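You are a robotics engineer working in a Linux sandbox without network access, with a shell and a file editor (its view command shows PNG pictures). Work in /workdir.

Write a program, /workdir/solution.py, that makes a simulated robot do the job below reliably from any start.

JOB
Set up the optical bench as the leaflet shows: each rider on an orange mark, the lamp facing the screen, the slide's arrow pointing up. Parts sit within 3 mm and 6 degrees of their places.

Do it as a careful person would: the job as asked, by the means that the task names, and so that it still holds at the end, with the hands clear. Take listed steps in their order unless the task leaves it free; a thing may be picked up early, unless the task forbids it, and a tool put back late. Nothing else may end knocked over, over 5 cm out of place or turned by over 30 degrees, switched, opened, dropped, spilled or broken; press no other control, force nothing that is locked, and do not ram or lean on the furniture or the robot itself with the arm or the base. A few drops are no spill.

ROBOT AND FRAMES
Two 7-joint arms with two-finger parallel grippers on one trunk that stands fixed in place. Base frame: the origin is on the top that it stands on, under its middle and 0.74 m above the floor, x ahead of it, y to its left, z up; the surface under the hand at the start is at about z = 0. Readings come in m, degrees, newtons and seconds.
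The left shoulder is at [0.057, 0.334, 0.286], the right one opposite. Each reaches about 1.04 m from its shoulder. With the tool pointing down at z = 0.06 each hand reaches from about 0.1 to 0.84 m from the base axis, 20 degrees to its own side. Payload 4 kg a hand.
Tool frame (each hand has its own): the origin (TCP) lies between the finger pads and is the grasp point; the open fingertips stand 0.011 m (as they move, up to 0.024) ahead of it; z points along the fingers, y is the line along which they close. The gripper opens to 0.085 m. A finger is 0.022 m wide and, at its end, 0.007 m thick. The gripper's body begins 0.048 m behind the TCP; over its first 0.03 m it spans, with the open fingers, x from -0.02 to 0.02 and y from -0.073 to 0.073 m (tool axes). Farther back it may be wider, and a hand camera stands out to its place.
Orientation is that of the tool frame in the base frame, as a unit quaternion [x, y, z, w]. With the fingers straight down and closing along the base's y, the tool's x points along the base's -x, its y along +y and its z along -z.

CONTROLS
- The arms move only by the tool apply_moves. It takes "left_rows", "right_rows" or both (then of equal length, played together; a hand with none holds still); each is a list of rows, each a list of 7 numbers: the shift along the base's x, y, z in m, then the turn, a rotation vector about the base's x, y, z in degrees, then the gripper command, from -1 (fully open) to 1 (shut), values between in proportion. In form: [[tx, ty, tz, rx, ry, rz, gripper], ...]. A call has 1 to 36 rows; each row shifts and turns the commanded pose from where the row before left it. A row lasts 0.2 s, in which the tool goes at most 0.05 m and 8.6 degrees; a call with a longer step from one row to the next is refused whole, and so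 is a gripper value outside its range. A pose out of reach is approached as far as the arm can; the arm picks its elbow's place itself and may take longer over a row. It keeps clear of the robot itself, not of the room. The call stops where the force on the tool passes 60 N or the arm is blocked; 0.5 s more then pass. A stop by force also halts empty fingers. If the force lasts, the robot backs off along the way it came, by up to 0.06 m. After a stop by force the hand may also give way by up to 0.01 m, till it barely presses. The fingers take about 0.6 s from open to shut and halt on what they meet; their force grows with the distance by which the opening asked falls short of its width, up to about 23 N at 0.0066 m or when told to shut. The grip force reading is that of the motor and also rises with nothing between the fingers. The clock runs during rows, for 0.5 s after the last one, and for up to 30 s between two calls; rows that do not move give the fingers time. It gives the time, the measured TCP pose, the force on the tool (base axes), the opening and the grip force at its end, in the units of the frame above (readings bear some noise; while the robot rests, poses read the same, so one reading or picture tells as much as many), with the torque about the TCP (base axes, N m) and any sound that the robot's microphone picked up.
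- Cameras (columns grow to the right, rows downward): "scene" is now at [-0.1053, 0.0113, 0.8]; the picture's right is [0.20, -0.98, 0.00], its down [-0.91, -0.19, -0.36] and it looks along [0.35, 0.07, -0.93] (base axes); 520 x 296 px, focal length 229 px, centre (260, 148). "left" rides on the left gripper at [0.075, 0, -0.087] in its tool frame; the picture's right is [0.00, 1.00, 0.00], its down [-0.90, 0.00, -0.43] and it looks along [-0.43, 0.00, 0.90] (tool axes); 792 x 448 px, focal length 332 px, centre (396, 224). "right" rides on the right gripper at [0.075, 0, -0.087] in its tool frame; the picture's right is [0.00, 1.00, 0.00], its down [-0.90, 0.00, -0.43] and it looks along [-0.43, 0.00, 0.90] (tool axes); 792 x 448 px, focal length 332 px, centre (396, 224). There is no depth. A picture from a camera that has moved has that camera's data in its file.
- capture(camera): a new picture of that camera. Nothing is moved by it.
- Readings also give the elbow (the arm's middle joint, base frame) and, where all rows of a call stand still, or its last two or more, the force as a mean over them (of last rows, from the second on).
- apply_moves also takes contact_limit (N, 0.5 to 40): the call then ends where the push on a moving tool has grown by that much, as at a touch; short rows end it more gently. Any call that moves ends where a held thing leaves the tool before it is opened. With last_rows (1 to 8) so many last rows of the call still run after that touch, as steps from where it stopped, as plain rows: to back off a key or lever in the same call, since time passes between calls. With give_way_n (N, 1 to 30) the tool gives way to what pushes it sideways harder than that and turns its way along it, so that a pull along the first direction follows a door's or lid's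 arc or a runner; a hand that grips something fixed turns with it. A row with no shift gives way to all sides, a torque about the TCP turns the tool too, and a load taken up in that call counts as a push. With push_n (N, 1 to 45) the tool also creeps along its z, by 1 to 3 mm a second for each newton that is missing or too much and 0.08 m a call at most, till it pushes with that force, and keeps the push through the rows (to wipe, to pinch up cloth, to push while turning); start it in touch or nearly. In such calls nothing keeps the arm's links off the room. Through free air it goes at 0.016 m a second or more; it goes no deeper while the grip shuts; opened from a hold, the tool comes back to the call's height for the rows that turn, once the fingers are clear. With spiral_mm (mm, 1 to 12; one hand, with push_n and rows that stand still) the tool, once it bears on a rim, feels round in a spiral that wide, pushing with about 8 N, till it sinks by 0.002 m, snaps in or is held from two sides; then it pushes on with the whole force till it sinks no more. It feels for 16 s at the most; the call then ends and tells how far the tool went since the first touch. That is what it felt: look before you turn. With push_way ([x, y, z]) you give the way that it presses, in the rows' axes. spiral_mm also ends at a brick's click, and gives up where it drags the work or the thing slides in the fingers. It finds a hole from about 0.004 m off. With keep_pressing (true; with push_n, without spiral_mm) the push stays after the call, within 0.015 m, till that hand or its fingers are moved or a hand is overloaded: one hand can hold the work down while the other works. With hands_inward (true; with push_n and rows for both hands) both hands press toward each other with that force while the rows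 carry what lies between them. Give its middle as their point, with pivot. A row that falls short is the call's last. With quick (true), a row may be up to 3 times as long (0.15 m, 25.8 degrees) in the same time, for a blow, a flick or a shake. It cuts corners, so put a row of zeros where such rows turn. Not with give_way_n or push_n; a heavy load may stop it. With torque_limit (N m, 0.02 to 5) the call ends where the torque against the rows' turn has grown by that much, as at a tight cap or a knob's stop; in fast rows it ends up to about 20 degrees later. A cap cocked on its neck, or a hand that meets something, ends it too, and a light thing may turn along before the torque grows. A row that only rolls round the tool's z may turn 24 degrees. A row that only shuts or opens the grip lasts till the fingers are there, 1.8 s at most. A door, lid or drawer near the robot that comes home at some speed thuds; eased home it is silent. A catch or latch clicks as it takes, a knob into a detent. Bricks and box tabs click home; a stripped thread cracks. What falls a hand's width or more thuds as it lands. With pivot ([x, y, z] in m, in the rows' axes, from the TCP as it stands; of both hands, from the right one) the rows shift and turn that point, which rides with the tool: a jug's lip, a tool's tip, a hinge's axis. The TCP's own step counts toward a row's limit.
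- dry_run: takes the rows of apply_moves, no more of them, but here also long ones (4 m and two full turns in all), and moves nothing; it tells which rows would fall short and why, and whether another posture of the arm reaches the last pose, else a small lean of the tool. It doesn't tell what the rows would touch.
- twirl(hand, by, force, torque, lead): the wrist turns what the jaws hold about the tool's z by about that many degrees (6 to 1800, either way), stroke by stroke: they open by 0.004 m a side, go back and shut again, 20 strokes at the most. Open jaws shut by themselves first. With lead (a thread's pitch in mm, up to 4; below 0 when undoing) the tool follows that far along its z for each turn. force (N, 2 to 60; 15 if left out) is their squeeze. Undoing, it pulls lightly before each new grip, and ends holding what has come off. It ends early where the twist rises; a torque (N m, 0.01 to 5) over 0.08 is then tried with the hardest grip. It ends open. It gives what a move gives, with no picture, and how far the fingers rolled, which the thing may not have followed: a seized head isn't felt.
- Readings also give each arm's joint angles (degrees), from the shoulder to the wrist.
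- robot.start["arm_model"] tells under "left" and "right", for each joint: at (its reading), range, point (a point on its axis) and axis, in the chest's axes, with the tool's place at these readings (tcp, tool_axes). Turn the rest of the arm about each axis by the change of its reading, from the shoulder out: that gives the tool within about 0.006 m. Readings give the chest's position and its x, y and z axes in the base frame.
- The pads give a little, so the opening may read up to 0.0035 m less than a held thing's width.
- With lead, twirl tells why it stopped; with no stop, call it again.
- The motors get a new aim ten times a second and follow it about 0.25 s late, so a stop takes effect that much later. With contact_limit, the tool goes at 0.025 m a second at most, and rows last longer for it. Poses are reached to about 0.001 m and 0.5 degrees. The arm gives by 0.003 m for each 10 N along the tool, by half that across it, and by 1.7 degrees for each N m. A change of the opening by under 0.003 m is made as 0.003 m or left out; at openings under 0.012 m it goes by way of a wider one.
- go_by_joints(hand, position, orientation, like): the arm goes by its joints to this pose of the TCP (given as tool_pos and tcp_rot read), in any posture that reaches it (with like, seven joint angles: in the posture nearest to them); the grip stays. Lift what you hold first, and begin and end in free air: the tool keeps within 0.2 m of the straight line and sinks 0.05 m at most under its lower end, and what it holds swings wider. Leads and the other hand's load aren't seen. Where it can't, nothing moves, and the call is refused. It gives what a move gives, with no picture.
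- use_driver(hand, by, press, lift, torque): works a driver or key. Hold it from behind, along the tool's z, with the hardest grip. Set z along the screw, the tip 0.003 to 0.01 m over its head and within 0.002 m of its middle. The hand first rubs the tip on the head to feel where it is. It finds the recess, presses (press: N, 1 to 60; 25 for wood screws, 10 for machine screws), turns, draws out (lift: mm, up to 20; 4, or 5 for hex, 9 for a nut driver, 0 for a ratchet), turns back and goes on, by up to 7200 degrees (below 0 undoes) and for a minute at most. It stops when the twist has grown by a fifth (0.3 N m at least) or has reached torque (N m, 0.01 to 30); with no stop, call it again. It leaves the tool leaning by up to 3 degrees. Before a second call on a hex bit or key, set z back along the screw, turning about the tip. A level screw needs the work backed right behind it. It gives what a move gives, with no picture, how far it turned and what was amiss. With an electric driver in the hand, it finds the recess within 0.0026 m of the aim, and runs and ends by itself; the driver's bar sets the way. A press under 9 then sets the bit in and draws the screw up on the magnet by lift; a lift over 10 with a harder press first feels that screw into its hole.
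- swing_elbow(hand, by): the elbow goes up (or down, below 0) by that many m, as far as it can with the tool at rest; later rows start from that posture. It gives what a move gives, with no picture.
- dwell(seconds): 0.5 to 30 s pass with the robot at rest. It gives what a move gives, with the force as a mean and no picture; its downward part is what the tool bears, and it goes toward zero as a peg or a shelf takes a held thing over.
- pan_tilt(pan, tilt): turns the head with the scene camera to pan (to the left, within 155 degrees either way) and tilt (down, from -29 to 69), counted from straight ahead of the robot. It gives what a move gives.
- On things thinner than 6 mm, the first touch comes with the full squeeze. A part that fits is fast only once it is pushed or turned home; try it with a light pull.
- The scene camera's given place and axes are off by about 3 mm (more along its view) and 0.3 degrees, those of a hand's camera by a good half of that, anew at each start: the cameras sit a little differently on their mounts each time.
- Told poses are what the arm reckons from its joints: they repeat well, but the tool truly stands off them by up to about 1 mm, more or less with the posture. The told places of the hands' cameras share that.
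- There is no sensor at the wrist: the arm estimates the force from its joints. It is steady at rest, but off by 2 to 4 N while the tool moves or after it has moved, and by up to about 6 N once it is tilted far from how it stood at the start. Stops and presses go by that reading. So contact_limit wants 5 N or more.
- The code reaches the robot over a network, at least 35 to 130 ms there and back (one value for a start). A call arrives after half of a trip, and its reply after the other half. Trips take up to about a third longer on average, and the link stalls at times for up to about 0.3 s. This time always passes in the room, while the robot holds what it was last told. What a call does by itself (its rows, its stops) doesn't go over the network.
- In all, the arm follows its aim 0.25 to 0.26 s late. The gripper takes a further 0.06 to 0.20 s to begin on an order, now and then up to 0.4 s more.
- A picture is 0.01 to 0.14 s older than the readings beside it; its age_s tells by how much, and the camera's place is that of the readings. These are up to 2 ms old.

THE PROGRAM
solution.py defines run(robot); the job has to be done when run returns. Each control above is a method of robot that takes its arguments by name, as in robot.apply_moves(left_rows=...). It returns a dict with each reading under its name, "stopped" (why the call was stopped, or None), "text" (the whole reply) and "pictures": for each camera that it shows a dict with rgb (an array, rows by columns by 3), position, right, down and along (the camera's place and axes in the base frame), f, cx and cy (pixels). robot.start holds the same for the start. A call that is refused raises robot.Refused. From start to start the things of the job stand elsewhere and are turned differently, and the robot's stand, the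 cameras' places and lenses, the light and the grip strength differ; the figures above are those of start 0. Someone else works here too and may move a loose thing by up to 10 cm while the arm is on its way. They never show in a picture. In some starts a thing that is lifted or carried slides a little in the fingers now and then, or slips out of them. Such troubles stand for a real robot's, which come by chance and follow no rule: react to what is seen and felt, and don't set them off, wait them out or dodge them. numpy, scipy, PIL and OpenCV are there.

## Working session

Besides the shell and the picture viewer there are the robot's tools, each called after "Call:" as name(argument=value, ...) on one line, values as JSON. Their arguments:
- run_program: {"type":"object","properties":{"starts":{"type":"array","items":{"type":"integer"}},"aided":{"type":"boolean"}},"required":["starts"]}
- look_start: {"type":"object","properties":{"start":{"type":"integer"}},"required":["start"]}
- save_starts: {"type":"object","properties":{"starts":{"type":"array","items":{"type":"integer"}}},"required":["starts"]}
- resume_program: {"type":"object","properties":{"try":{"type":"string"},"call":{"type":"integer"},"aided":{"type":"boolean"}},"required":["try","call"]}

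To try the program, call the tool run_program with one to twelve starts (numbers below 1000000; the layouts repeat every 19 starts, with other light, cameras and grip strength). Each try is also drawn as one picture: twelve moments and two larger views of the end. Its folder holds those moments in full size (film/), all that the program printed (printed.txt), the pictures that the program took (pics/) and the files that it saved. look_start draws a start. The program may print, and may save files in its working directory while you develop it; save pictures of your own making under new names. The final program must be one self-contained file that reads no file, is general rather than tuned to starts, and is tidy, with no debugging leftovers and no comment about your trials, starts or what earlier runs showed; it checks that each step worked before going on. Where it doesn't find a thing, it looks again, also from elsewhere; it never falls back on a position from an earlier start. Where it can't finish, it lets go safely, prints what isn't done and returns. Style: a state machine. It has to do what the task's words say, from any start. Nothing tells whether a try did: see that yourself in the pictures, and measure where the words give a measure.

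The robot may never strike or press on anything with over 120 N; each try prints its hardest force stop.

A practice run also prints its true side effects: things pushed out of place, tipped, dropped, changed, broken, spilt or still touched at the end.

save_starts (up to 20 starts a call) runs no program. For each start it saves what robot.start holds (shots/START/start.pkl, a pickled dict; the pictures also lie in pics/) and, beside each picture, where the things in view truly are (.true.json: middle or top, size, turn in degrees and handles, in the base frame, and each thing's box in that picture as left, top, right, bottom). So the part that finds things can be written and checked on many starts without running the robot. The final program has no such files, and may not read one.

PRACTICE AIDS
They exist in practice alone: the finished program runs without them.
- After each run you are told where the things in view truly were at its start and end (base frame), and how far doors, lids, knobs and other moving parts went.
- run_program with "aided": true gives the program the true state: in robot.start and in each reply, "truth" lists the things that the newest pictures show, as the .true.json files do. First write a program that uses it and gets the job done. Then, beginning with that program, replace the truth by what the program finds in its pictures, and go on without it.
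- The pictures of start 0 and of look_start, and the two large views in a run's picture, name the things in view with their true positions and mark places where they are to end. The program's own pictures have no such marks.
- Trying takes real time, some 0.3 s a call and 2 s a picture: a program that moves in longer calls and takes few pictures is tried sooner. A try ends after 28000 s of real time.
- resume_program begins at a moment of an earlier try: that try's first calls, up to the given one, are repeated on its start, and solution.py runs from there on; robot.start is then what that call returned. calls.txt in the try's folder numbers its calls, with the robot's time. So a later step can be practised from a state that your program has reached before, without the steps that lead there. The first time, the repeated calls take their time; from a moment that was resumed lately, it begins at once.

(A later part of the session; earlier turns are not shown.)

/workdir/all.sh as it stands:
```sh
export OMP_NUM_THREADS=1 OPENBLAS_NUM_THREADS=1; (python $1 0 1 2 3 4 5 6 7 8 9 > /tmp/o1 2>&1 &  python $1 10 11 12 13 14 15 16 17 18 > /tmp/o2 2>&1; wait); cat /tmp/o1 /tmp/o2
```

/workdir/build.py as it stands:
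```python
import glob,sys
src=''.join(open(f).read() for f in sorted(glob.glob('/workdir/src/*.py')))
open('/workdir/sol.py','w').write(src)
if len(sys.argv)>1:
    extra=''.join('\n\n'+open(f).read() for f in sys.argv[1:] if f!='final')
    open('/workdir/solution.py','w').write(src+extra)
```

```bash
cd /workdir && sh all.sh t17.py | sed 's/rid:[lr] w22 [0-9]*>[0-9]* r[12][12] | //g' | cut -c1-230
```

```text
0 14s 0.70 0.74 lam:r w40 0>0 r11 | fra:l w60 15>15 r21 | len:l w56 18>61 r22 | cli:l w16 0>0 r21 | sli:l w3 1>0 r12 | scr:l w3 0>0 r11
1 82s 0.75 0.70 lam:l w40 15>76 r22 | fra:r w60 0>0 r11 | len:r w56 23>HO r1None T70 | cli:l w16 0>0 r21 | sli:l w3 1>0 r12 | scr:l w3 1>0 r12
2 12s 0.65 0.75 lam:l w40 30>77 r24 | fra:l w60 15>15 r22 | len:r w56 15>15 r11 | cli:l w16 0>0 r21 | sli:l w3 0>0 r12 | scr:l w3 0>0 r11
3 12s 0.75 0.69 lam:l w56 47>30 r32 | fra:r w60 15>15 r12 | len:l w56 47>60 r22 | cli:l w16 0>0 r21 | sli:l w3 0>0 r12 | scr:l w3 0>0 r11
4 16s 0.75 0.70 lam:l w40 15>76 r22 | fra:l w60 15>15 r21 | len:r w56 1>0 r11 | cli:l w16 0>0 r21 | sli:l w3 2>0 r12 | scr:l w3 1>0 r12
5 14s 0.70 0.70 lam:r w40 1>0 r11 | fra:l w60 15>15 r22 | len:l w56 37>33 r22 | cli:l w16 0>0 r21 | sli:l w3 1>0 r12 | scr:l w3 0>0 r12
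6 87s 0.70 0.69 lam:r w40 17>15 r11 | fra:l w60 15>15 r22 | len:r w56 3>HO r1None T76 | cli:l w16 0>0 r21 | sli:l w3 0>0 r12 | scr:l w3 1>0 r12
7 12s 0.70 0.79 lam:r w40 15>15 r12 | fra:r w60 15>15 r11 | len:r w56 15>15 r11 | cli:r w16 14>15 r11 | sli:l w3 0>0 r12 | scr:l w3 2>0 r11
8 15s 0.76 0.70 lam:r w40 15>76 r22 | fra:r w60 1>0 r12 | len:r w56 48>47 r12 | cli:r w16 15>15 r12 | sli:l w3 2>0 r12 | scr:l w3 1>0 r11
9 12s 0.70 0.69 lam:l w40 16>60 r22 | fra:l w60 15>15 r23 | len:r w56 0>0 r12 | cli:r w16 15>15 r12 | sli:l w3 1>0 r12 | scr:r w3 15>15 r22
10 15s 0.75 0.69 lam:r w40 1>0 r11 | fra:r w60 15>15 r11 | len:r w56 48>52 r12 | cli:l w16 1>0 r21 | sli:l w3 0>0 r12 | scr:l w3 1>0 r11
11 11s 0.75 0.70 lam:r w40 0>0 r11 | fra:l w60 15>15 r22 | len:l w56 28>47 r22 | cli:r w16 15>15 r12 | sli:l w3 1>0 r12 | scr:l w3 3>0 r11
12 9s 0.70 0.74 lam:r w40 15>15 r12 | fra:r w60 0>0 r11 | len:r w56 15>15 r11 | cli:l w16 15>15 r21 | sli:l w3 1>0 r12 | scr:l w3 1>0 r11
13 11s 0.76 0.70 lam:r w40 2>0 r11 | fra:l w60 0>0 r22 | len:l w56 47>52 r23 | cli:l w16 1>0 r21 | sli:l w3 0>0 r13 | scr:l w3 1>0 r12
14 15s 0.75 0.70 lam:r w40 0>0 r11 | fra:l w60 15>15 r21 | len:r w56 18>77 r13 | cli:l w16 0>0 r21 | sli:l w3 1>0 r12 | scr:l w3 1>0 r11
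15 16s 0.70 0.70 lam:r w40 15>76 r32 | fra:l w60 30>30 r22 | len:r w56 0>0 r11 | cli:l w16 15>15 r21 | sli:l w3 1>0 r12 | scr:l w3 1>0 r11
16 9s 0.76 0.70 lam:r w40 1>0 r12 | fra:l w60 15>15 r21 | len:r w56 0>0 r11 | cli:r w16 15>15 r11 | sli:l w3 0>0 r12 | scr:l w3 0>0 r12
17 11s 0.76 0.59 lam:r w40 1>0 r12 | fra:r w60 0>0 r11 | len:r w56 0>0 r11 | cli:r w16 14>0 r11 | sli:l w3 15>15 r12 | scr:l w3 0>0 r11
18 218s 0.70 0.74 lam:r w40 15>15 r11 | fra:l w16 30>60 r22 | len:r w56 13>HO r1None T208 | cli:r w16 14>15 r11 | sli:l w3 0>0 r12 | scr:l w3 2>0 r11
```

```bash
cd /workdir && python build.py dev.py && wc -l src/*.py solution.py dev.py && ls runs | tail -5
```

```text
   238 src/a_geometry.py
   289 src/b_models.py
   385 src/c_vision.py
   299 src/d_finding.py
   379 src/e_planning.py
   124 src/f_rig.py
   145 src/g_bench.py
   463 src/h_job.py
  2409 solution.py
    85 dev.py
  4816 total
008_start3
009_start7
010_start7
011_start7
012_start7
```

```bash
cd /workdir && cat src/h_job.py
```

```text
# ---------------------------------------------------------------- the job

class State(Enum):
    SURVEY = auto()
    SEARCH = auto()
    CHOOSE = auto()
    APPROACH = auto()
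    GRASP = auto()
    CARRY = auto()
    HAND_OVER = auto()
    ALIGN = auto()
    INSERT = auto()
    TRIM = auto()
    RELEASE = auto()
    CHECK = auto()
    SET_DOWN = auto()
    RECOVER = auto()
    FINISH = auto()
    DONE = auto()


# Rounds of looks at the table, for the left hand and mirrored for the right:
# the camera's place, its bearing and how far it looks up from straight down.
OUTLOOKS = [[((0.40, 0.22, 0.42), 0, 22), ((0.25, 0.12, 0.42), 0, 10), ((0.27, 0.40, 0.42), 0, 12)],
            [((0.18, 0.30, 0.36), 20, 18), ((0.33, 0.10, 0.36), 60, 20), ((0.36, 0.42, 0.38), -80, 20)],
            [((0.20, 0.08, 0.32), -20, 5), ((0.20, 0.42, 0.32), 30, 10), ((0.40, 0.30, 0.36), 10, 8)]]
MARGINS = (3 * MM, 1.5 * MM, 0.0)
POISE = 3 * MM
ASIDES = np.array([0, 0, 0.6, -0.6, 1.1, -1.1]) * MM
MOST_TRIES = 5
MOST_CARRIES = 6
MOST_SETBACKS = 25


class Job:
    """The state machine. Each state's method does its work and returns the next state.

    part: the body being taken or just let go. held: the body in the fingers, which grip it where it is pinch wide.
    ways_out: the poses by which each hand gets back to free air. shunned: (hand, tool pose) pairs that led to a setback.
    """

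    def __init__(self, robot):
        self.rig, self.bench = Rig(robot), Bench()
        self.views, self.round, self.inspected = [], 0, False
        self.tries, self.setbacks, self.shunned = Counter(), 0, []
        self.step = self.part = self.visit = self.held = self.pinch = None
        self.margin, self.observing = MARGINS[0], False
        self.handed, self.carried, self.unseen = 0, 0, 0
        self.ways_out = {hand: [] for hand in HANDS}

    def run(self):
        state = State.SURVEY
        while state is not State.DONE:
            try:
                state = getattr(self, state.name.lower())()
            except (Setback, self.rig.robot.Refused) as setback:
                print(f"{state.name.lower()}: {setback}")
                self.setbacks += 1
                state = State.RECOVER if self.setbacks < MOST_SETBACKS else State.FINISH

    # ---- helpers

    def planner(self):
        joints = {hand: self.rig.joints(hand) for hand in HANDS}
        return Planner(self.bench.things(), self.bench.goal(self.step), joints, self.shunned)

    def load(self):
        """The held part, if any, in the base frame."""
        return [self.held.at(self.rig.tool(self.held.hand) @ self.held.pose)] if self.held else []

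    def travel(self, hand, goal, joints):
        holding = self.held is not None and self.held.hand == hand
        self.rig.travel(hand, goal, joints, self.bench.things() + self.load() * (not holding), self.held if holding else None)

    def visit_by(self, way_point):
        """Travels to one of the poses of the Visit; if the arm can't get there, that Visit is shunned."""
        try:
            self.travel(self.visit.hand, self.visit.poses()[way_point], self.visit.joints[way_point])
        except Setback:
            self.shunned.append((self.visit.hand, self.visit.tool))
            raise

    def withdraw(self, hand):
        """Takes the hand back to free air the way that it came."""
        while self.ways_out[hand]:
            self.rig.move(hand, self.ways_out[hand].pop(0), 0.006, 25)

    def park(self, hand):
        self.withdraw(hand)
        self.travel(hand, REST[hand], rest_posture(hand))

    def cameras(self, hand):
        """Fresh views: from the other hand if it is observing, and last from this one."""
        return self.rig.look(*[OTHER[hand]] * self.observing, hand)

    def leeway(self):
        """How the held part can move between the pads."""
        return ROLLING if self.pinch == KINDS[self.held.name].girth else PINCHED

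    def follow_held(self, views):
        """Finds the held part anew in the fingers. False if it isn't seen there."""
        down = -views[-1].tools[self.held.hand][2, :3] * (1, 0, 1)
        sighting = follow(squared(self.held, self.leeway().roll), views, self.bench.things(), self.leeway(),
                          0.6 if len(views) == 1 else 0.9, [down * 6 * MM, down * 12 * MM])
        if sighting.merit > 0.4:
            self.held = sighting.body
        return sighting.merit > 0.4

    # ---- finding and choosing

    def survey(self):
        """Looks the whole table over."""
        self.views, self.round = [], 0
        return State.SEARCH

    def search(self):
        """Takes one more round of looks, and finds what all of them show."""
        self.observing = False
        for hand in sorted(HANDS, key=lambda side: self.rig.tool(side)[1, 3] * SIDE[side]):
            self.park(hand)
        for hand in HANDS:
            self.rig.grip(hand, OPEN)
            views = [view for outlook in OUTLOOKS[self.round] for view in self.look_from(hand, *outlook)]
            if views and hand not in self.rig.table_colour:
                self.rig.calibrate(hand, views)
            self.views += views
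            self.park(hand)
        self.round += 1
        found = self.bench.take_stock(self.views)
        self.inspected = True
        if self.round < len(OUTLOOKS) and (not found or any(map(self.bench.missing, KINDS))):
            return State.SEARCH
        return State.CHOOSE if found else State.FINISH

    def look_from(self, hand, position, bearing, rise):
        ahead = spin(Z * bearing * SIDE[hand] * DEG) @ X
        along = ahead * np.sin(rise * DEG) - Z * np.cos(rise * DEG)
        tool = facing(np.multiply(position, (1, SIDE[hand], 1)), along, ahead) @ inverse(self.rig.mount[hand])
        joints, _ = best_postures(hand, [tool], self.bench.things() + KEEP_OUT, self.rig.joints(hand))
        if joints is not None:
            with contextlib.suppress(Setback):
                self.travel(hand, tool, joints[0])
                return self.rig.look(hand)
        return []

    def choose(self):
        """Takes up the first step of the leaflet that is still open, and plans how to take its part."""
        bench = self.bench
        for self.step in STEPS:
            parts = [body for body in bench.loose if body.name == self.step.name]
            ready = self.step not in bench.seated and self.step.seat in (None, *bench.seated)
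            if ready and parts and self.tries[self.step] < MOST_TRIES:
                for self.margin in MARGINS:
                    plan = self.planner().picking(parts, self.margin)
                    if plan is not None:
                        self.part, self.visit = plan
                        self.tries[self.step] += 1
                        return State.APPROACH
        return State.FINISH if self.inspected else State.SURVEY

    # ---- taking a part

    def approach(self):
        """Comes over the part and down to it, finding it anew at each halt."""
        hand, views = self.visit.hand, []
        self.observing = False
        self.park(OTHER[hand])
        self.rig.grip(hand, self.visit.opening)
        self.visit_by(0)
        for halt in ("above", "hover"):
            if halt == "hover":
                self.ways_out[hand] = [self.visit.above]
                self.rig.move(hand, self.visit.hover, 0.006, 10)
            views += self.rig.look(hand)
            if self.bench.disturbed(views[-1:]):
                print("a part has been moved")
                return State.SURVEY
            sighting = follow(self.part, views, self.bench.things(self.part), RESTING, 0.65)
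            if sighting.merit > 0.5 and not self.replan_visit(sighting.body.pose):
                self.withdraw(hand)
                return State.CHOOSE
        return State.GRASP

    def replan_visit(self, found):
        """Moves the part to where it was found, and the planned grip along with it. False if that grip won't do now."""
        old, part = self.visit, self.part
        twins = [found @ twin for twin in KINDS[part.name].relabellings()]
        found = min(twins, key=lambda twin: angle_between(twin, part.pose))
        tool, part.pose = clear_of_floor(found @ inverse(part.pose) @ old.tool, old.width, self.bench.things()), found
        obstacles = self.planner().obstacles(old.hand, part)
        self.visit = plan_visit(old.hand, part, tool, old.width, obstacles, old.joints[0], self.margin - 1.5 * MM)
        if self.visit is None or angle_between(tool, old.tool) > 20:
            return False
        self.rig.grip(old.hand, self.visit.opening)
        return True

    def grasp(self):
        """Shuts the fingers on the part, lifts it, and sees how it sits in them."""
        rig, visit, hand = self.rig, self.visit, self.visit.hand
        self.inspected, self.handed, self.carried, self.unseen = False, 0, 0, 0
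        self.shunned.append((hand, visit.tool))
        rig.move(hand, visit.hover, 0.006, 10)
        self.ways_out[hand] = [visit.hover, visit.above]
        self.reach(visit)
        self.pinch_part(visit)
        self.bench.loose.remove(self.part)
        planned = inverse(visit.tool) @ self.part.pose
        self.held = self.part.at(shifted(planned, (inverse(rig.tool(hand)) @ visit.tool)[:3, 3] * (1, 0, 1)), hand)
        self.ways_out[hand] = [shifted(rig.tool(hand), visit.raised[:3, 3] - visit.tool[:3, 3])]
        self.withdraw(hand)
        self.follow_held(rig.look(hand))
        return State.CARRY

    def reach(self, visit):
        """Brings the open fingers round the part; round a flat one, they feel for the floor first."""
        rig, hand = self.rig, visit.hand
        rig.move(hand, backed(visit.tool, 4 * MM), 0.003, 9)
        if bite(self.part.shape, inverse(self.part.pose) @ visit.tool, visit.width) > 3.5 * MM:
            if not rig.feel(hand, visit.tool, 0.002, 9):
                rig.move(hand, backed(rig.tool(hand), 1.5 * MM))
        else:
            rig.feel(hand, shifted(visit.tool, -Z * 6 * MM), 0.001, 7)
            growth = finger_advance(visit.width) - finger_advance(visit.opening)
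            rig.move(hand, backed(rig.tool(hand), growth + 0.8 * MM))

    def pinch_part(self, visit):
        self.rig.grip(visit.hand, visit.width + 3 * MM, visit.width - 2 * MM, 0)
        if not -6 * MM < self.rig.width(visit.hand) - visit.width < 4 * MM:
            self.rig.grip(visit.hand, visit.opening)
            raise Setback(f"the fingers didn't meet the {self.step.name} as expected")
        self.pinch = visit.width

    # ---- bringing it to its seat

    def plan_seating(self):
        for self.margin in MARGINS:
            plan = self.planner().placing(self.held, self.pinch, self.margin)
            if plan is not None:
                _, self.held, self.visit = plan
                return True
        return False

    def carry(self):
        """Brings the part over its seat, and the other hand's camera to where it shows the two best."""
        hand = self.held.hand
        if self.rig.width(hand) < self.pinch / 2 - 2 * MM:
            print(f"the {self.held.name} has slipped out")
            self.held = None
            return State.SURVEY
        self.observing, self.carried = False, self.carried + 1
        if self.carried > MOST_CARRIES or self.unseen > 1:
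            return State.SET_DOWN
        self.park(OTHER[hand])
        if not self.plan_seating():
            return State.HAND_OVER if self.handed < 2 else State.SET_DOWN
        self.visit_by(-1)
        for tool, joints in self.observers()[:3]:
            with contextlib.suppress(Setback):
                self.travel(OTHER[hand], tool, joints)
                self.observing = True
                break
        return State.ALIGN

    def observers(self):
        """Poses and postures for the other hand, by how well both cameras would then gauge the part against its seat."""
        rig, visit, hand, other = self.rig, self.visit, self.held.hand, OTHER[self.held.hand]
        rig.grip(other, OPEN)
        entry, poised, planner = self.bench.entry(self.step), self.poised(), self.planner()
        obstacles = self.bench.things() + KEEP_OUT + self.load() + rig.arm(hand)
        for tool, joints in zip(visit.poses(), visit.joints):
            obstacles += arm_bodies(hand, joints, tool) + [Body("hand", hand_at(visit.opening), tool)]
        options = []
        for cost, tool, joints in viewpoints(other, entry[:3, 3] + Z * 0.015, rig.mount[other], obstacles, rig.joints(other))[:30]:
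            tools = {hand: poised, other: tool}
            result = self.stack_fit([rig.eye(other, tools, visit.joints[2]), rig.eye(hand, tools, joints)]).foresee()
            doubt = result.doubt(self.held, self.bench.seat(self.step))
            options.append((doubt / MM + 0.04 * cost + 0.1 * planner.grudge(other, tool, 0.12), tool, joints))
        return [option[1:] for option in sorted(options, key=lambda option: option[0])]

    def seating_tool(self):
        return self.bench.goal(self.step) @ inverse(self.held.pose)

    def poised(self):
        """The tool pose that holds the part just above the mouth of its seat."""
        return shifted(self.seating_tool(), Z * (KINDS[self.step.name].depth + POISE))

    def stack_fit(self, views):
        """A Fit of the held part and the stack that it goes on. The last view, from the holding hand, sets the frame."""
        entry = self.bench.entry(self.step)
        free = self.bench.stack_freedoms(self.step.stack()[:-1], entry)
        free[self.held] = self.leeway().freedom(self.held, 2)
        drifting = {view: freedom(entry, 1.5, 0.3) for view in views[:-1]}
        return Fit(free, views, self.bench.things(), drifting, entry[:3, 3])

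    def gauge(self):
        """Measures where the held part and its seat are. Returns the part's pose in the frame of its goal."""
        views = self.cameras(self.held.hand)
        if not self.follow_held(views):
            self.unseen += 1
            raise Setback(f"the {self.held.name} isn't seen in the fingers")
        result = self.stack_fit(views).run((8, 5, 3, 3, 2, 2))
        self.bench.restack()
        if result.support(self.bench.seat(self.step)) < 0.25:
            self.unseen += 1
            raise Setback(f"the seat of the {self.step.name} isn't seen")
        self.unseen = 0
        return inverse(self.bench.goal(self.step)) @ views[-1].placed(self.held)

    def align(self):
        """Lines the part up with its seat, just above the mouth."""
        hand = self.held.hand
        self.shunned += [(OTHER[hand], self.rig.tool(OTHER[hand]))] * self.observing
        self.gauge()
        if not self.plan_seating() or angle_between(self.visit.tool, self.rig.tool(hand)) > 25:
            return State.CARRY
        self.rig.move(hand, shifted(self.poised(), Z * 0.02), 0.008)
        self.ways_out[hand] = [self.visit.raised]
        for _ in range(3):
            aim = self.poised()
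            self.rig.move(hand, aim, 0.005, 10)
            self.gauge()
            if apart(aim, self.poised()) < 1.2 * MM and angle_between(aim, self.poised()) < 1.5:
                break
        return State.INSERT

    def insert(self):
        """Lowers the part until it rests; where it meets the rim of its seat, tries again a little to either side."""
        rig, hand, depth = self.rig, self.held.hand, KINDS[self.step.name].depth
        for aside in ASIDES:
            step = self.bench.goal(self.step)[:3, 1] * aside
            poised, home = shifted(self.poised(), step), shifted(self.seating_tool(), step - Z * 0.5 * MM)
            rig.move(hand, poised, 0.004, 10)
            self.ways_out[hand] = [poised, self.visit.raised]
            for limit in (7, 10, 14):
                rig.feel(hand, home, 0.0012, limit)
                if (rig.tool(hand) - home)[2, 3] > depth - 3 * MM:
                    break
                short = self.gauge()[2, 3]
                if short < 1.5 * MM:
                    return State.TRIM
                if short > depth - 3 * MM:
                    break
                home = shifted(home, Z * (self.seating_tool() - home)[2, 3] - Z * 0.5 * MM)
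            rig.move(hand, shifted(poised, Z * (self.poised() - poised)[2, 3]), 0.004, 25)
            self.gauge()
        raise Setback(f"the {self.step.name} doesn't go into its seat")

    def trim(self):
        """Slides the rider onto its mark, by itself or by the part that stands in it."""
        hand = self.held.hand
        for _ in range(3):
            tool = self.rig.tool(hand)
            off = (self.bench.off_mark(self.step) if self.step.seat
                   else (inverse(self.bench.place(self.step)) @ tool @ self.held.pose)[0, 3])
            if abs(off) < (1.0 if self.step.seat is None else 1.7) * MM:
                break
            self.rig.feel(hand, shifted(tool, -self.bench.rail.pose[:3, 0] * off + Z * 0.3 * MM), 0.001, 9)
            self.gauge()
        return State.RELEASE

    def release(self):
        hand, visit = self.held.hand, self.visit
        tool = self.rig.tool(hand)
        self.part, self.held = self.held.at(tool @ self.held.pose), None
        self.bench.loose.append(self.part)
        self.rig.grip(hand, self.pinch - 2 * MM, self.pinch + 3 * MM, visit.opening)
        self.ways_out[hand] = [backed(tool, BACK_OFF), shifted(backed(tool, BACK_OFF), (visit.above - visit.hover)[:3, 3])]
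        self.withdraw(hand)
        return State.CHECK

    def check(self):
        """Sees that the part stays in its place now that it has been let go."""
        bench, step, part = self.bench, self.step, self.part
        views, entry = self.cameras(self.visit.hand), bench.entry(step)
        free = bench.stack_freedoms(step.stack()[:-1], entry)
        free[part] = freedom(entry, 1.5, 1.5, list(free.values())[-1])
        drifting = {view: freedom(entry, 1.5, 0.3) for view in views[:-1]}
        result = Fit(free, views, bench.things(), drifting, entry[:3, 3]).run()
        bench.restack()
        if judge(part, result, views, bench.things()).merit < 0.4:
            print(f"the {step.name} isn't seen in its place")
            return State.SURVEY
        if bench.sits(part, step, 0) and (step.seat or abs((inverse(bench.place(step)) @ part.pose)[0, 3]) < 1.8 * MM):
            bench.loose.remove(part)
            bench.seated[step], self.shunned = part, []
            bench.restack()
        else:
            print(f"the {step.name} doesn't sit right")
        return State.CHOOSE

    # ---- detours

    def hand_over(self):
        """Passes the part to the other hand, in a grip that can seat it."""
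        rig, giver, taker = self.rig, self.held.hand, OTHER[self.held.hand]
        plans = (self.planner().hand_over(self.held, self.pinch, margin) for margin in MARGINS)
        plan = next((plan for plan in plans if plan is not None), None)
        if plan is None:
            return State.SET_DOWN
        given, joints, visit = plan
        self.handed += 1
        grasp = inverse(given @ self.held.pose) @ visit.tool
        self.travel(giver, given, joints)
        rig.grip(taker, visit.opening)
        self.travel(taker, visit.above, visit.joints[0])
        self.ways_out[taker], self.observing = [visit.above], True
        for distance in (BACK_OFF, 0.0):
            views = self.cameras(taker)
            if not self.follow_held(views):
                self.unseen += 1
                raise Setback(f"the {self.held.name} isn't seen in the fingers")
            tool = views[-1].placed(self.held) @ grasp
            if apart(tool, visit.tool) > 8 * MM or angle_between(tool, visit.tool) > 12:
                raise Setback(f"the {self.step.name} has shifted in the fingers")
            rig.move(taker, backed(tool, distance), 0.004, 9)
        opening = min(self.pinch + 0.014, OPEN)
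        self.pinch_part(visit)
        self.held, self.ways_out[taker] = self.held.at(inverse(grasp), taker), []
        rig.grip(giver, opening)
        self.ways_out[giver] = [backed(rig.tool(giver), 0.07)]
        self.withdraw(giver)
        self.follow_held(self.cameras(taker))
        return State.CARRY

    def set_down(self):
        """Lays the part on a free spot of the table."""
        hand = self.held.hand
        with contextlib.suppress(Setback):
            self.park(OTHER[hand])
        self.visit = visit = self.planner().laying(self.held, self.pinch)
        if visit is None:
            raise Setback(f"there is no room to lay the {self.held.name} down")
        self.visit_by(-1)
        self.ways_out[hand] = [visit.raised]
        if self.rig.feel(hand, shifted(visit.tool, Z * 0.02), 0.005, 8):
            self.rig.feel(hand, shifted(visit.tool, -Z * 0.01), 0.001, 7)
        self.held, tool = None, self.rig.tool(hand)
        self.rig.grip(hand, self.pinch + 2 * MM, visit.opening)
        self.ways_out[hand] = [backed(tool, BACK_OFF), shifted(backed(tool, BACK_OFF), (visit.above - visit.hover)[:3, 3])]
        self.withdraw(hand)
        return State.SURVEY

    def recover(self):
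        """Gets the hands clear after a setback, and goes on from what they hold."""
        for hand in sorted(HANDS, key=lambda side: self.held is not None and self.held.hand == side):
            self.withdraw(hand)
        return State.CARRY if self.held else State.SURVEY

    def finish(self):
        """Lets go safely, clears the hands away, and tells what isn't done."""
        chores = [self.set_down] * (self.held is not None) + [partial(self.park, hand) for hand in HANDS]
        for chore in chores:
            with contextlib.suppress(Setback, self.rig.robot.Refused):
                chore()
        open_steps = [str(step) for step in STEPS if step not in self.bench.seated]
        print("not done: " + ", ".join(open_steps) if open_steps else "the bench is set up")
        return State.DONE


def run(robot):
    Job(robot).run()
```

```bash
cd /workdir && cat src/f_rig.py src/g_bench.py dev.py
```

```text
# ---------------------------------------------------------------- the robot

class Setback(Exception):
    """Something didn't go as planned."""


def camera_pose(picture):
    axes = np.array([picture["right"], picture["down"], picture["along"]]).T
    return pose(picture["position"], Rotation.from_matrix(axes).as_matrix())


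class Rig:
    """The arms, the grippers and the hands' cameras.

    aim: each arm's commanded pose, in the terms of its readings.
    offset: from a reading to the tool's pose as its camera's place tells it, which is what the pictures go by.
    """

    def __init__(self, robot):
        self.robot, self.reading = robot, robot.start
        self.aim = {hand: self.read(hand) for hand in HANDS}
        self.offset = dict.fromkeys(HANDS, np.eye(4))
        self.command = dict.fromkeys(HANDS, -1.0)
        self.trail = {hand: [] for hand in HANDS}
        self.first_pictures = {hand: robot.start["pictures"][hand] for hand in HANDS}
        self.told_mount = {hand: inverse(self.read(hand)) @ camera_pose(self.first_pictures[hand]) for hand in HANDS}
        self.mount, self.table_colour = dict(self.told_mount), {}

    def read(self, hand):
        return pose(self.reading[hand + "_tool_pos"], Rotation.from_quat(self.reading[hand + "_tcp_rot"]).as_matrix())

    def tool(self, hand):
        return self.read(hand) @ self.offset[hand]

    def joints(self, hand):
        return np.array(self.reading[hand + "_joint angles"], float)

    def width(self, hand):
        return float(np.clip(self.reading[hand + "_width"], 0, OPEN))

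    def arm(self, hand):
        tool = self.tool(hand)
        return arm_bodies(hand, self.joints(hand), tool) + [Body("hand", hand_at(self.width(hand)), tool)]

    def arrived(self, hand, goal, reply):
        """Takes in the reply to a move; a move that was stopped leaves the commanded pose on its line."""
        self.reading, start = reply, self.aim[hand]
        reached, line = self.read(hand), goal[:3, 3] - start[:3, 3]
        share = np.clip((reached[:3, 3] - start[:3, 3]) @ line / (line @ line + 1e-12), 0, 1) if reply["stopped"] else 1
        aim = between(start, goal, share)
        close = apart(reached, aim) < 5 * MM and angle_between(reached, aim) < 3
        self.aim[hand] = between(aim, reached, 0.15 if close else 1)
        return close and not reply["stopped"]

    def feel(self, hand, goal, step=0.012, limit=None):
        """Moves straight, by about this step a row; with a limit (N), no farther than to a touch. True if it got there."""
        goal = goal @ inverse(self.offset[hand])
        shift, twist = goal[:3, 3] - self.aim[hand][:3, 3], spin_of(goal @ inverse(self.aim[hand])) / DEG
        count = int(np.clip(np.ceil(max(length(shift) / step, length(twist) / 4)), 1, 34))
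        shares = np.r_[0.5, np.ones(count - 1), 0.5, 0] / count
        rows = [[*(shift * share).tolist(), *(twist * share).tolist(), self.command[hand]] for share in shares]
        guard = {"contact_limit": limit} if limit else {}
        return self.arrived(hand, goal, self.robot.apply_moves(**{hand + "_rows": rows}, **guard))

    def move(self, hand, goal, step=0.012, limit=None):
        if not self.feel(hand, goal, step, limit):
            raise Setback(f"the {hand} hand stopped short: {self.reading['stopped'] or 'out of reach'}")

    def grip(self, hand, *widths):
        """Takes the fingers to each of the openings in turn."""
        commands = [float(np.clip(1 - 2 * width / OPEN, -1, 1)) for width in widths]
        if commands != [self.command[hand]]:
            self.command[hand] = commands[-1]
            self.reading = self.robot.apply_moves(**{hand + "_rows": [[0] * 6 + [command] for command in commands]})

    def swing(self, hand, goal, joints):
        self.trail[hand] = self.trail[hand][-5:] + [self.joints(hand)]
        reply = self.robot.go_by_joints(hand=hand, position=goal[:3, 3].tolist(), like=joints.tolist(),
                                        orientation=Rotation.from_matrix(goal[:3, :3]).as_quat().tolist())
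        if not self.arrived(hand, goal, reply) and (reply["stopped"] or apart(self.read(hand), goal) > 0.02):
            raise Setback(f"the {hand} arm stopped on its way: {reply['stopped']}")

    def travel(self, hand, goal, joints, obstacles, held=None):
        """Takes the hand through free air to the goal, in about this posture."""
        if apart(self.tool(hand), goal) < 5 * MM and np.abs(self.joints(hand) - joints).max() < 15:
            return
        load = hand_points(self.width(hand))[::2]
        if held is not None:
            load = np.vstack([load, carry(held.pose, held.shape.skin[::2])])
        obstacles = [*obstacles, *TRUNK, *self.arm(OTHER[hand])]
        for attempt in range(5):
            route = plan_route(hand, self.joints(hand), self.tool(hand), joints, load, obstacles, self.trail[hand], attempt)
            if route is not None:
                with contextlib.suppress(self.robot.Refused):
                    for stop in route[:-1]:
                        self.swing(hand, arm_at(hand, stop)[2][0], stop)
                    return self.swing(hand, goal, joints)
        raise Setback(f"no free way for the {hand} arm")

    def eye(self, hand, tools, joints, kind=Eye, picture=None):
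        """The hand's camera with the tools at these poses and the other arm at these joint angles."""
        robot = [Body("hand", hand_at(self.width(side)), np.eye(4), side) for side in HANDS]
        robot += arm_bodies(OTHER[hand], joints, tools[OTHER[hand]]) + TRUNK
        return kind(picture or self.first_pictures[hand], tools[hand] @ self.mount[hand], tools, robot)

    def look(self, *hands):
        pictures = {hand: self.robot.capture(camera=hand)["pictures"][hand] for hand in hands}
        for hand in hands:
            self.offset[hand] = inverse(self.read(hand)) @ camera_pose(pictures[hand]) @ inverse(self.told_mount[hand])
        tools = {hand: self.tool(hand) for hand in HANDS}
        views = [self.eye(hand, tools, self.joints(OTHER[hand]), View, pictures[hand]) for hand in hands]
        return [view.balance(self.table_colour[hand]) if hand in self.table_colour else view
                for hand, view in zip(hands, views)]

    def calibrate(self, hand, views):
        """Learns the camera's colour cast and its place on the hand from its first views of the table."""
        self.table_colour[hand] = np.median([view.table_colour() for view in views], 0)
        for view in views:
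            view.balance(self.table_colour[hand])
        self.mount[hand] = camera_mount(views, hand, self.told_mount[hand])
        for view in views:
            view.camera = view.tools[hand] @ self.mount[hand]


# ---------------------------------------------------------------- the bench

@dataclass(frozen=True)
class Step:
    """A part, the mark that it belongs over (counted from the rail's red end), and its rise above its seat."""
    name: str
    mark: int
    rise: float
    seat: "Step" = None

    def stack(self):
        """The steps that this one stands on, from the rail up, and itself."""
        return (self.seat.stack() if self.seat else []) + [self]

    def __str__(self):
        return f"{self.name} at mark {self.mark + 1}"


RIDERS = [Step("rider", mark, 28 * MM) for mark in range(4)]
OPTICS = [Step(name, rider.mark, 50 * MM, rider) for name, rider in zip(("lamp", "frame", "lens", "clip"), RIDERS)]
STEPS = RIDERS + OPTICS + [Step("slide", 1, 20 * MM, OPTICS[1]), Step("screen", 3, 14 * MM, OPTICS[3])]
PLAINEST_FIRST = ("lamp", "frame", "lens", "clip", "screen", "rider", "slide")
PLAY = [((2, 0.3, 0.2), (0.15, 0.15, 0.7)), ((0.3, 0.3, 0.2), (0.3, 0.3, 2)), ((0.4, 0.5, 0.2), (0.5, 1, 0.7))]
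UNSEEN = [Body("wall", Shape([prism([(460, 0), (600, 270), (900, 270), (900, 0)], 1, (-900, 900), Paint.MIXED),
                              box((635, 900), (-900, 900), (0, 1200), Paint.MIXED)]), np.eye(4))]


def heading(matrix):
    return np.arctan2(matrix[1, 0], matrix[0, 0]) / DEG


def levelled(body):
    return body.at(upright((*body.pose[:2, 3], 0), heading(body.pose)))


class Bench:
    """What is known of the things on the table."""

    def __init__(self):
        self.fixtures, self.rail, self.marks = UNSEEN, None, None
        self.seated, self.loose = {}, []

    def things(self, without=None):
        bodies = [*self.fixtures, self.rail, *self.seated.values(), *self.loose]
        return [body for body in bodies if body is not None and body is not without]

    def place(self, step):
        """Where the part belongs, going by the rail alone."""
        return self.rail.pose @ pose((self.marks[step.mark], 0, sum(below.rise for below in step.stack())))

    def goal(self, step):
        """Where the part has to go to enter its seat as that stands now."""
        if step.seat is None:
            return self.place(step)
        seat = self.seated[step.seat].pose
        return upright(seat[:3, 3] + Z * step.rise, heading(seat if step.seat.seat else self.rail.pose))

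    def seat(self, step):
        return self.seated[step.seat] if step.seat else self.rail

    def entry(self, step):
        """The frame in the mouth of the step's seat."""
        kind = KINDS[step.name]
        return self.goal(step) @ pose((0, 0, kind.shape.low[2] + kind.depth))

    def off_mark(self, step):
        """How far along the rail the rider under this step stands from its mark."""
        return (inverse(self.place(step)) @ self.seated[RIDERS[step.mark]].pose)[0, 3]

    def missing(self, name):
        present = [body for body in [*self.seated.values(), *self.loose] if body.name == name]
        return sum(step.name == name for step in STEPS) - len(present)

    def unseat(self, step):
        """Forgets the part, and whatever stands on it."""
        self.seated = {other: body for other, body in self.seated.items() if step not in other.stack()}

    def relabelled(self, body, step):
        """The body's pose, named so that it is the nearest to the step's place."""
        twins = [body.pose @ twin for twin in KINDS[body.name].relabellings()]
        return body.at(min(twins, key=lambda twin: angle_between(twin, self.place(step))))

    def sits(self, body, step, slack):
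        """Whether the body stands in the step's seat."""
        error = inverse(self.goal(step)) @ self.relabelled(body, step).pose
        allowed = np.array([6 if step.seat is None else 2, 2, 2]) * MM + slack
        return (np.abs(error[:3, 3]) < allowed).all() and angle_between(error, np.eye(4)) < 6

    def stack_freedoms(self, steps, frame):
        """The rail's and the stacked parts' Freedoms, each riding on the one below, with the play between them."""
        free = {self.rail: freedom(frame, (2, 2, 1.5), (0.1, 0.1, 0.3))}
        for step, play in zip(steps, PLAY):
            free[self.seated[step]] = freedom(frame, *play, list(free.values())[-1])
        return free

    def restack(self):
        """Levels the rail, and sets each seated part squarely on its seat."""
        self.rail.pose = upright(self.rail.pose[:3, 3], heading(self.rail.pose))
        for step in (step for step in STEPS if step in self.seated):
            body, ideal = self.seated[step], self.goal(step)
            along = (inverse(ideal) @ body.pose)[0, 3] * (step.seat is None)
            body.pose = upright(carry(ideal, X * along), heading(body.pose if step.seat else ideal))

    def take_stock(self, views):
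        """Finds everything afresh in these views. False if the rail isn't among it."""
        leaflet = find_leaflet(views)
        fixtures = [leaflet] if leaflet else [body for body in self.fixtures if body.name == "leaflet"]
        fixtures += find_clutter(views, fixtures + list(self.seated.values()))
        if not self.locate_rail(views, fixtures):
            return False
        fixtures += [levelled(board) for board in find_boards(views, [*fixtures, self.rail])]
        self.fixtures, self.loose = fixtures + find_walls(views, [*fixtures, self.rail]), []
        for step in STEPS:
            if step in self.seated:
                sighting = settle(self.seated[step], views, self.things(self.seated[step]), STANDING, 3)
                if sighting.absent or (sighting.merit > 0.8 and not self.sits(sighting.body, step, 4 * MM)):
                    self.unseat(step)
        for name in (name for name in PLAINEST_FIRST if self.missing(name)):
            self.loose += [sighting.body for sighting in find_parts(name, self.missing(name), views, self.things())]
        for step in STEPS:
            for body in [body for body in self.loose if body.name == step.name]:
                if step not in self.seated and step.seat in (None, *self.seated) and self.sits(body, step, 1.5 * MM):
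                    self.loose.remove(body)
                    self.seated[step] = self.relabelled(body, step)
        self.restack()
        return True

    def locate_rail(self, views, known):
        known = known + list(self.seated.values())
        if self.rail is not None:
            trial = self.rail.at(self.rail.pose)
            result = Fit({trial: FLAT_ON_TABLE.freedom(trial, 4)}, views, known, drifts(views, trial.middle)).run()
            if result.support(trial) > 0.4:
                self.rail = levelled(trial)
                return True
        found = find_rail(views, known)
        if found is not None:
            self.rail, self.marks, self.seated = levelled(found[0]), found[1], {}
        return found is not None

    def disturbed(self, views):
        """Whether the views show that a loose part is no longer where it was."""
        return any(settle(body, views, self.things(body), RESTING, 4, (8, 4, 2)).absent for body in self.loose)
# ---- development wrapper
import time as _time, pickle as _pickle, traceback as _tb
np.set_printoptions(precision=2, suppress=True, linewidth=200)
_LOG = None; _T0 = _time.time(); _TRUTH = []; _NPIC = [0]; _JOB = [None]; _TIMES = Counter()
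def L(*a): print('%5.0f' % (_time.time() - _T0), *a, file=_LOG, flush=True)
def show(T): return 'p=%s r=%s' % (np.round(T[:3, 3] / MM, 1), np.round(Rotation.from_matrix(T[:3, :3]).as_euler('xyz', degrees=True), 1))
class Spy:
    def __init__(s, robot):
        s.r = robot; s.Refused = robot.Refused; s.start = robot.start; s.n = 0
    def __getattr__(s, name):
        def call(**k):
            t = _time.time()
            try: rep = getattr(s.r, name)(**k)
            except s.r.Refused as e:
                L('   REFUSED', name, str(e)[:200]); raise
            s.n += 1; _TIMES[name] += _time.time() - t; _TIMES[name + '#'] += 1
            if name == 'capture':
                _NPIC[0] = s.n
                if rep.get('truth'): _TRUTH[:] = rep['truth']
            elif rep.get('stopped'):
                L('   STOPPED', s.n, name, rep['stopped'][:260], 'F', rep['left_force'], rep['right_force'])
            return rep
        return call
def terr(body, world):
    c = carry(world, body.shape.middle); T = [t for t in _TRUTH if t['name'].endswith(body.name)]
    if not T: return ''
    t = min(T, key=lambda t: length(c - t['centre']))
    dy = (heading(world) - t['yaw'] + (90 if body.name in ('slide', 'screen') else 0) + 90) % 180 - 90
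    return '[%s err %s yaw %.1f tilt %.1f/%s]' % (body.name, np.round((c - t['centre']) / MM, 1), dy, np.degrees(np.arccos(min(1, world[2, 2]))), t['tilt'])
def dump(tag, views, bodies, **extra):
    def B(b): return (b.name, b.pose, b.hand, None if b.name in KINDS else ([(q.corners / MM, int(q.paint)) for q in b.shape.solids], b.shape.spacing))
    j = _JOB[0]
    _pickle.dump(dict(views=[dict(n=v.n, hand=v.hand, camera=v.camera, tools=v.tools, widths=v.widths, joints=v.joints, bal=j.rig.table_colour.get(v.hand)) for v in views],
                      bodies=[B(b) for b in bodies], things=[B(b) for b in j.bench.things()], marks=j.bench.marks, truth=list(_TRUTH), **extra), open('d%04d_%s.pkl' % (_NPIC[0], tag), 'wb'))
_look = Rig.look
def look(self, *hands):
    vs = _look(self, *hands)
    for k, (h, v) in enumerate(zip(hands, vs)):
        v.hand = h; v.n = self.robot.n - len(hands) + 1 + k; v.widths = {s: self.width(s) for s in HANDS}; v.joints = self.joints(OTHER[h])
    return vs
Rig.look = look
_follow = follow
def follow(body, views, known, *a):
    s = _follow(body, views, known, *a)
    L('   follow', [v.n for v in views], body.name, body.hand, 'sup %.2f match %.2f shown %d' % (s.support, s.match, s.shown), 'moved', np.round((s.body.middle - body.middle) / MM, 1), '%.1f' % angle_between(s.body.pose, body.pose), terr(s.body, views[-1].placed(s.body)))
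    dump('follow', views, [body, s.body]); return s
_run = Fit.run
def frun(self, *a):
    before = {b: b.pose for b in self.free}
    r = _run(self, *a)
    if self.focus is not None:
        j = _JOB[0]; v = self.views[-1]; bs = list(self.free); top = bs[-1]
        rel = inverse(j.bench.goal(j.step)) @ v.placed(top)
        L('   stack', [v.n for v in self.views], 'rel', show(rel), 'doubt', '%.2f' % (self.doubt(top, bs[-2]) / MM), ' '.join('%s s%s' % (b.name, '/'.join('%.2f' % self.support(b, w) for w in self.views)) for b in bs), ' '.join(terr(b, v.placed(b)) for b in bs[-2:]))
        dump('stack', self.views, bs, before=list(before.values()), step=STEPS.index(j.step))
    return r
Fit.run = frun
_stock = Bench.take_stock
def stock(self, views):
    r = _stock(self, views)
    L('   stock', r, 'seated', [STEPS.index(s) for s in self.seated], 'missing', [n for n in KINDS if self.missing(n)], 'marks', self.marks and np.round(np.array(self.marks) / MM, 1), [b.name for b in self.fixtures])
    for b in self.loose: L('     loose', b.name, show(b.pose))
    dump('stock', views, self.loose, seated=[STEPS.index(s) for s in self.seated]); return r
Bench.take_stock = stock
def wrap(name):
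    f = getattr(Job, name)
    def g(self):
        L(name.upper(), self.step if name != 'choose' else '', 'call', self.rig.robot.n)
        try: r = f(self)
        except Setback as e:
            L('   SETBACK', e); raise
        if (name == 'choose' and r is State.APPROACH) or (name == 'carry' and r is State.ALIGN):
            v = self.visit; L('   visit', v.hand, 'w %.0f open %.0f lean %.0f cost %.1f margin %.1f' % (v.width / MM, v.opening / MM, lean(v.tool), v.cost, self.margin / MM), show(v.tool), 'obs' * self.observing)
        if name == 'grasp': L('   width %.1f' % (self.rig.width(self.held.hand) / MM))
        return r
    setattr(Job, name, g)
for _s in State:
    if _s is not State.DONE: wrap(_s.name.lower())
def run(robot):
    global _LOG
    _LOG = open('log.txt', 'w'); job = _JOB[0] = Job(Spy(robot))
    try: job.run()
    except Exception:
        L(_tb.format_exc()); print(_tb.format_exc()[-600:])
    L('END', dict(_TIMES), 'clock', job.rig.reading.get('clock'))
```

Call:
run_program(starts=[7,0], aided=true)

```text
start 7: the program ran to its end; ended at 982 s after 383 calls; force stops 0; side effects: none; picture: runs/013_start7/film.png
truly, at the start (base frame, m): optical rail middle [0.21, -0.052, 0.021], turned -65.0 degrees; rider middle [0.322, 0.328, 0.047], turned -90.0 degrees; rider middle [0.322, 0.238, 0.047], turned -90.0 degrees; rider middle [0.407, 0.328, 0.047], turned -90.0 degrees; rider middle [0.407, 0.238, 0.047], turned -90.0 degrees; ray lamp middle [0.402, -0.432, 0.049], turned -90.0 degrees; slide frame middle [0.193, -0.45, 0.039], turned -75.0 degrees; mounted lens middle [0.402, -0.342, 0.053], turned -90.0 degrees; screen clip middle [0.272, -0.342, 0.032], turned -90.0 degrees; arrow slide middle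 [0.497, 0.342, 0.047], turned -90.0 degrees; white screen middle [0.497, 0.239, 0.057], turned -90.0 degrees; optics leaflet middle [0.576, -0.07, 0.133], turned -90.0 degrees; optics board middle [0.332, -0.387, 0.011], turned -90.0 degrees; rider board middle [0.407, 0.283, 0.017], turned -90.0 degrees
truly, at the end (base frame, m): optical rail middle [0.21, -0.052, 0.021], turned -65.0 degrees; rider middle [0.283, -0.206, 0.051], turned 115.0 degrees; rider middle [0.137, 0.102, 0.051], turned -65.0 degrees; rider middle [0.17, 0.033, 0.051], turned 115.0 degrees; rider middle [0.219, -0.071, 0.051], turned -65.0 degrees; ray lamp middle [0.138, 0.1, 0.097], turned -65.0 degrees; slide frame middle [0.17, 0.034, 0.091], turned 115.0 degrees; mounted lens middle [0.219, -0.071, 0.101], turned -65.0 degrees; screen clip middle [0.283, -0.206, 0.08], turned -65.0 degrees; arrow slide middle [0.171, 0.033, 0.121], turned -155.0 degrees; white screen middle [0.283, -0.206, 0.125], turned -155.0 degrees; orange t-shirt middle [0.288, 0.557, 0.026], its own corners (two of the hem, then the upper outer ends) [[0.233, 0.534, 0.006], [0.259, 0.581, 0.002], [0.297, 0.523, 0.001], [0.287, 0.703, 0.007]], the middle of its top edge [0.328, 0.595, 0.002], 20% lying open; optics board middle [0.332, -0.387, 0.011], turned -90.0 degrees
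the lamp doesn't sit right
the bench is set up

start 0: the program ran to its end; ended at 824 s after 352 calls; force stops 0; side effects: none; picture: runs/013_start0/film.png
truly, at the start (base frame, m): optical rail middle [0.365, 0.002, 0.021], turned -79.0 degrees; rider middle [0.198, 0.41, 0.047], turned -92.0 degrees; rider middle [0.195, 0.32, 0.047], turned -92.0 degrees; rider middle [0.283, 0.407, 0.047], turned -92.0 degrees; rider middle [0.28, 0.317, 0.047], turned -92.0 degrees; ray lamp middle [0.397, -0.382, 0.049], turned -92.0 degrees; slide frame middle [0.267, -0.377, 0.043], turned -92.0 degrees; mounted lens middle [0.175, -0.382, 0.021], turned -161.0 degrees; screen clip middle [0.27, -0.287, 0.032], turned -92.0 degrees; arrow slide middle [0.374, 0.417, 0.047], turned -92.0 degrees; white screen middle [0.37, 0.314, 0.057], turned -92.0 degrees; optics leaflet middle [0.567, 0.032, 0.133], turned -91.0 degrees; rider board middle [0.282, 0.362, 0.017], turned -92.0 degrees; optics board middle [0.329, -0.333, 0.011], turned -92.0 degrees
truly, at the end (base frame, m): optical rail middle [0.365, 0.002, 0.021], turned -79.0 degrees; rider middle [0.399, -0.164, 0.051], turned -78.0 degrees; rider middle [0.37, -0.018, 0.051], turned -79.0 degrees; rider middle [0.347, 0.095, 0.051], turned -79.0 degrees; rider middle [0.332, 0.168, 0.051], turned -79.0 degrees; ray lamp middle [0.332, 0.166, 0.097], turned -79.0 degrees; slide frame middle [0.347, 0.095, 0.091], turned -79.0 degrees; mounted lens middle [0.37, -0.018, 0.101], turned 102.0 degrees; screen clip middle [0.4, -0.164, 0.08], turned -78.0 degrees; arrow slide middle [0.347, 0.095, 0.121], turned -169.0 degrees; white screen middle [0.399, -0.164, 0.125], turned -168.0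 degrees; rider board middle [0.282, 0.362, 0.017], turned -92.0 degrees; orange t-shirt middle [0.288, 0.607, 0.026], its own corners (two of the hem, then the upper outer ends) [[0.233, 0.584, 0.006], [0.258, 0.631, 0.002], [0.297, 0.573, 0.001], [0.286, 0.753, 0.007]], the middle of its top edge [0.327, 0.645, 0.002], 20% lying open; optics board middle [0.329, -0.333, 0.011], turned -92.0 degrees
the bench is set up
```

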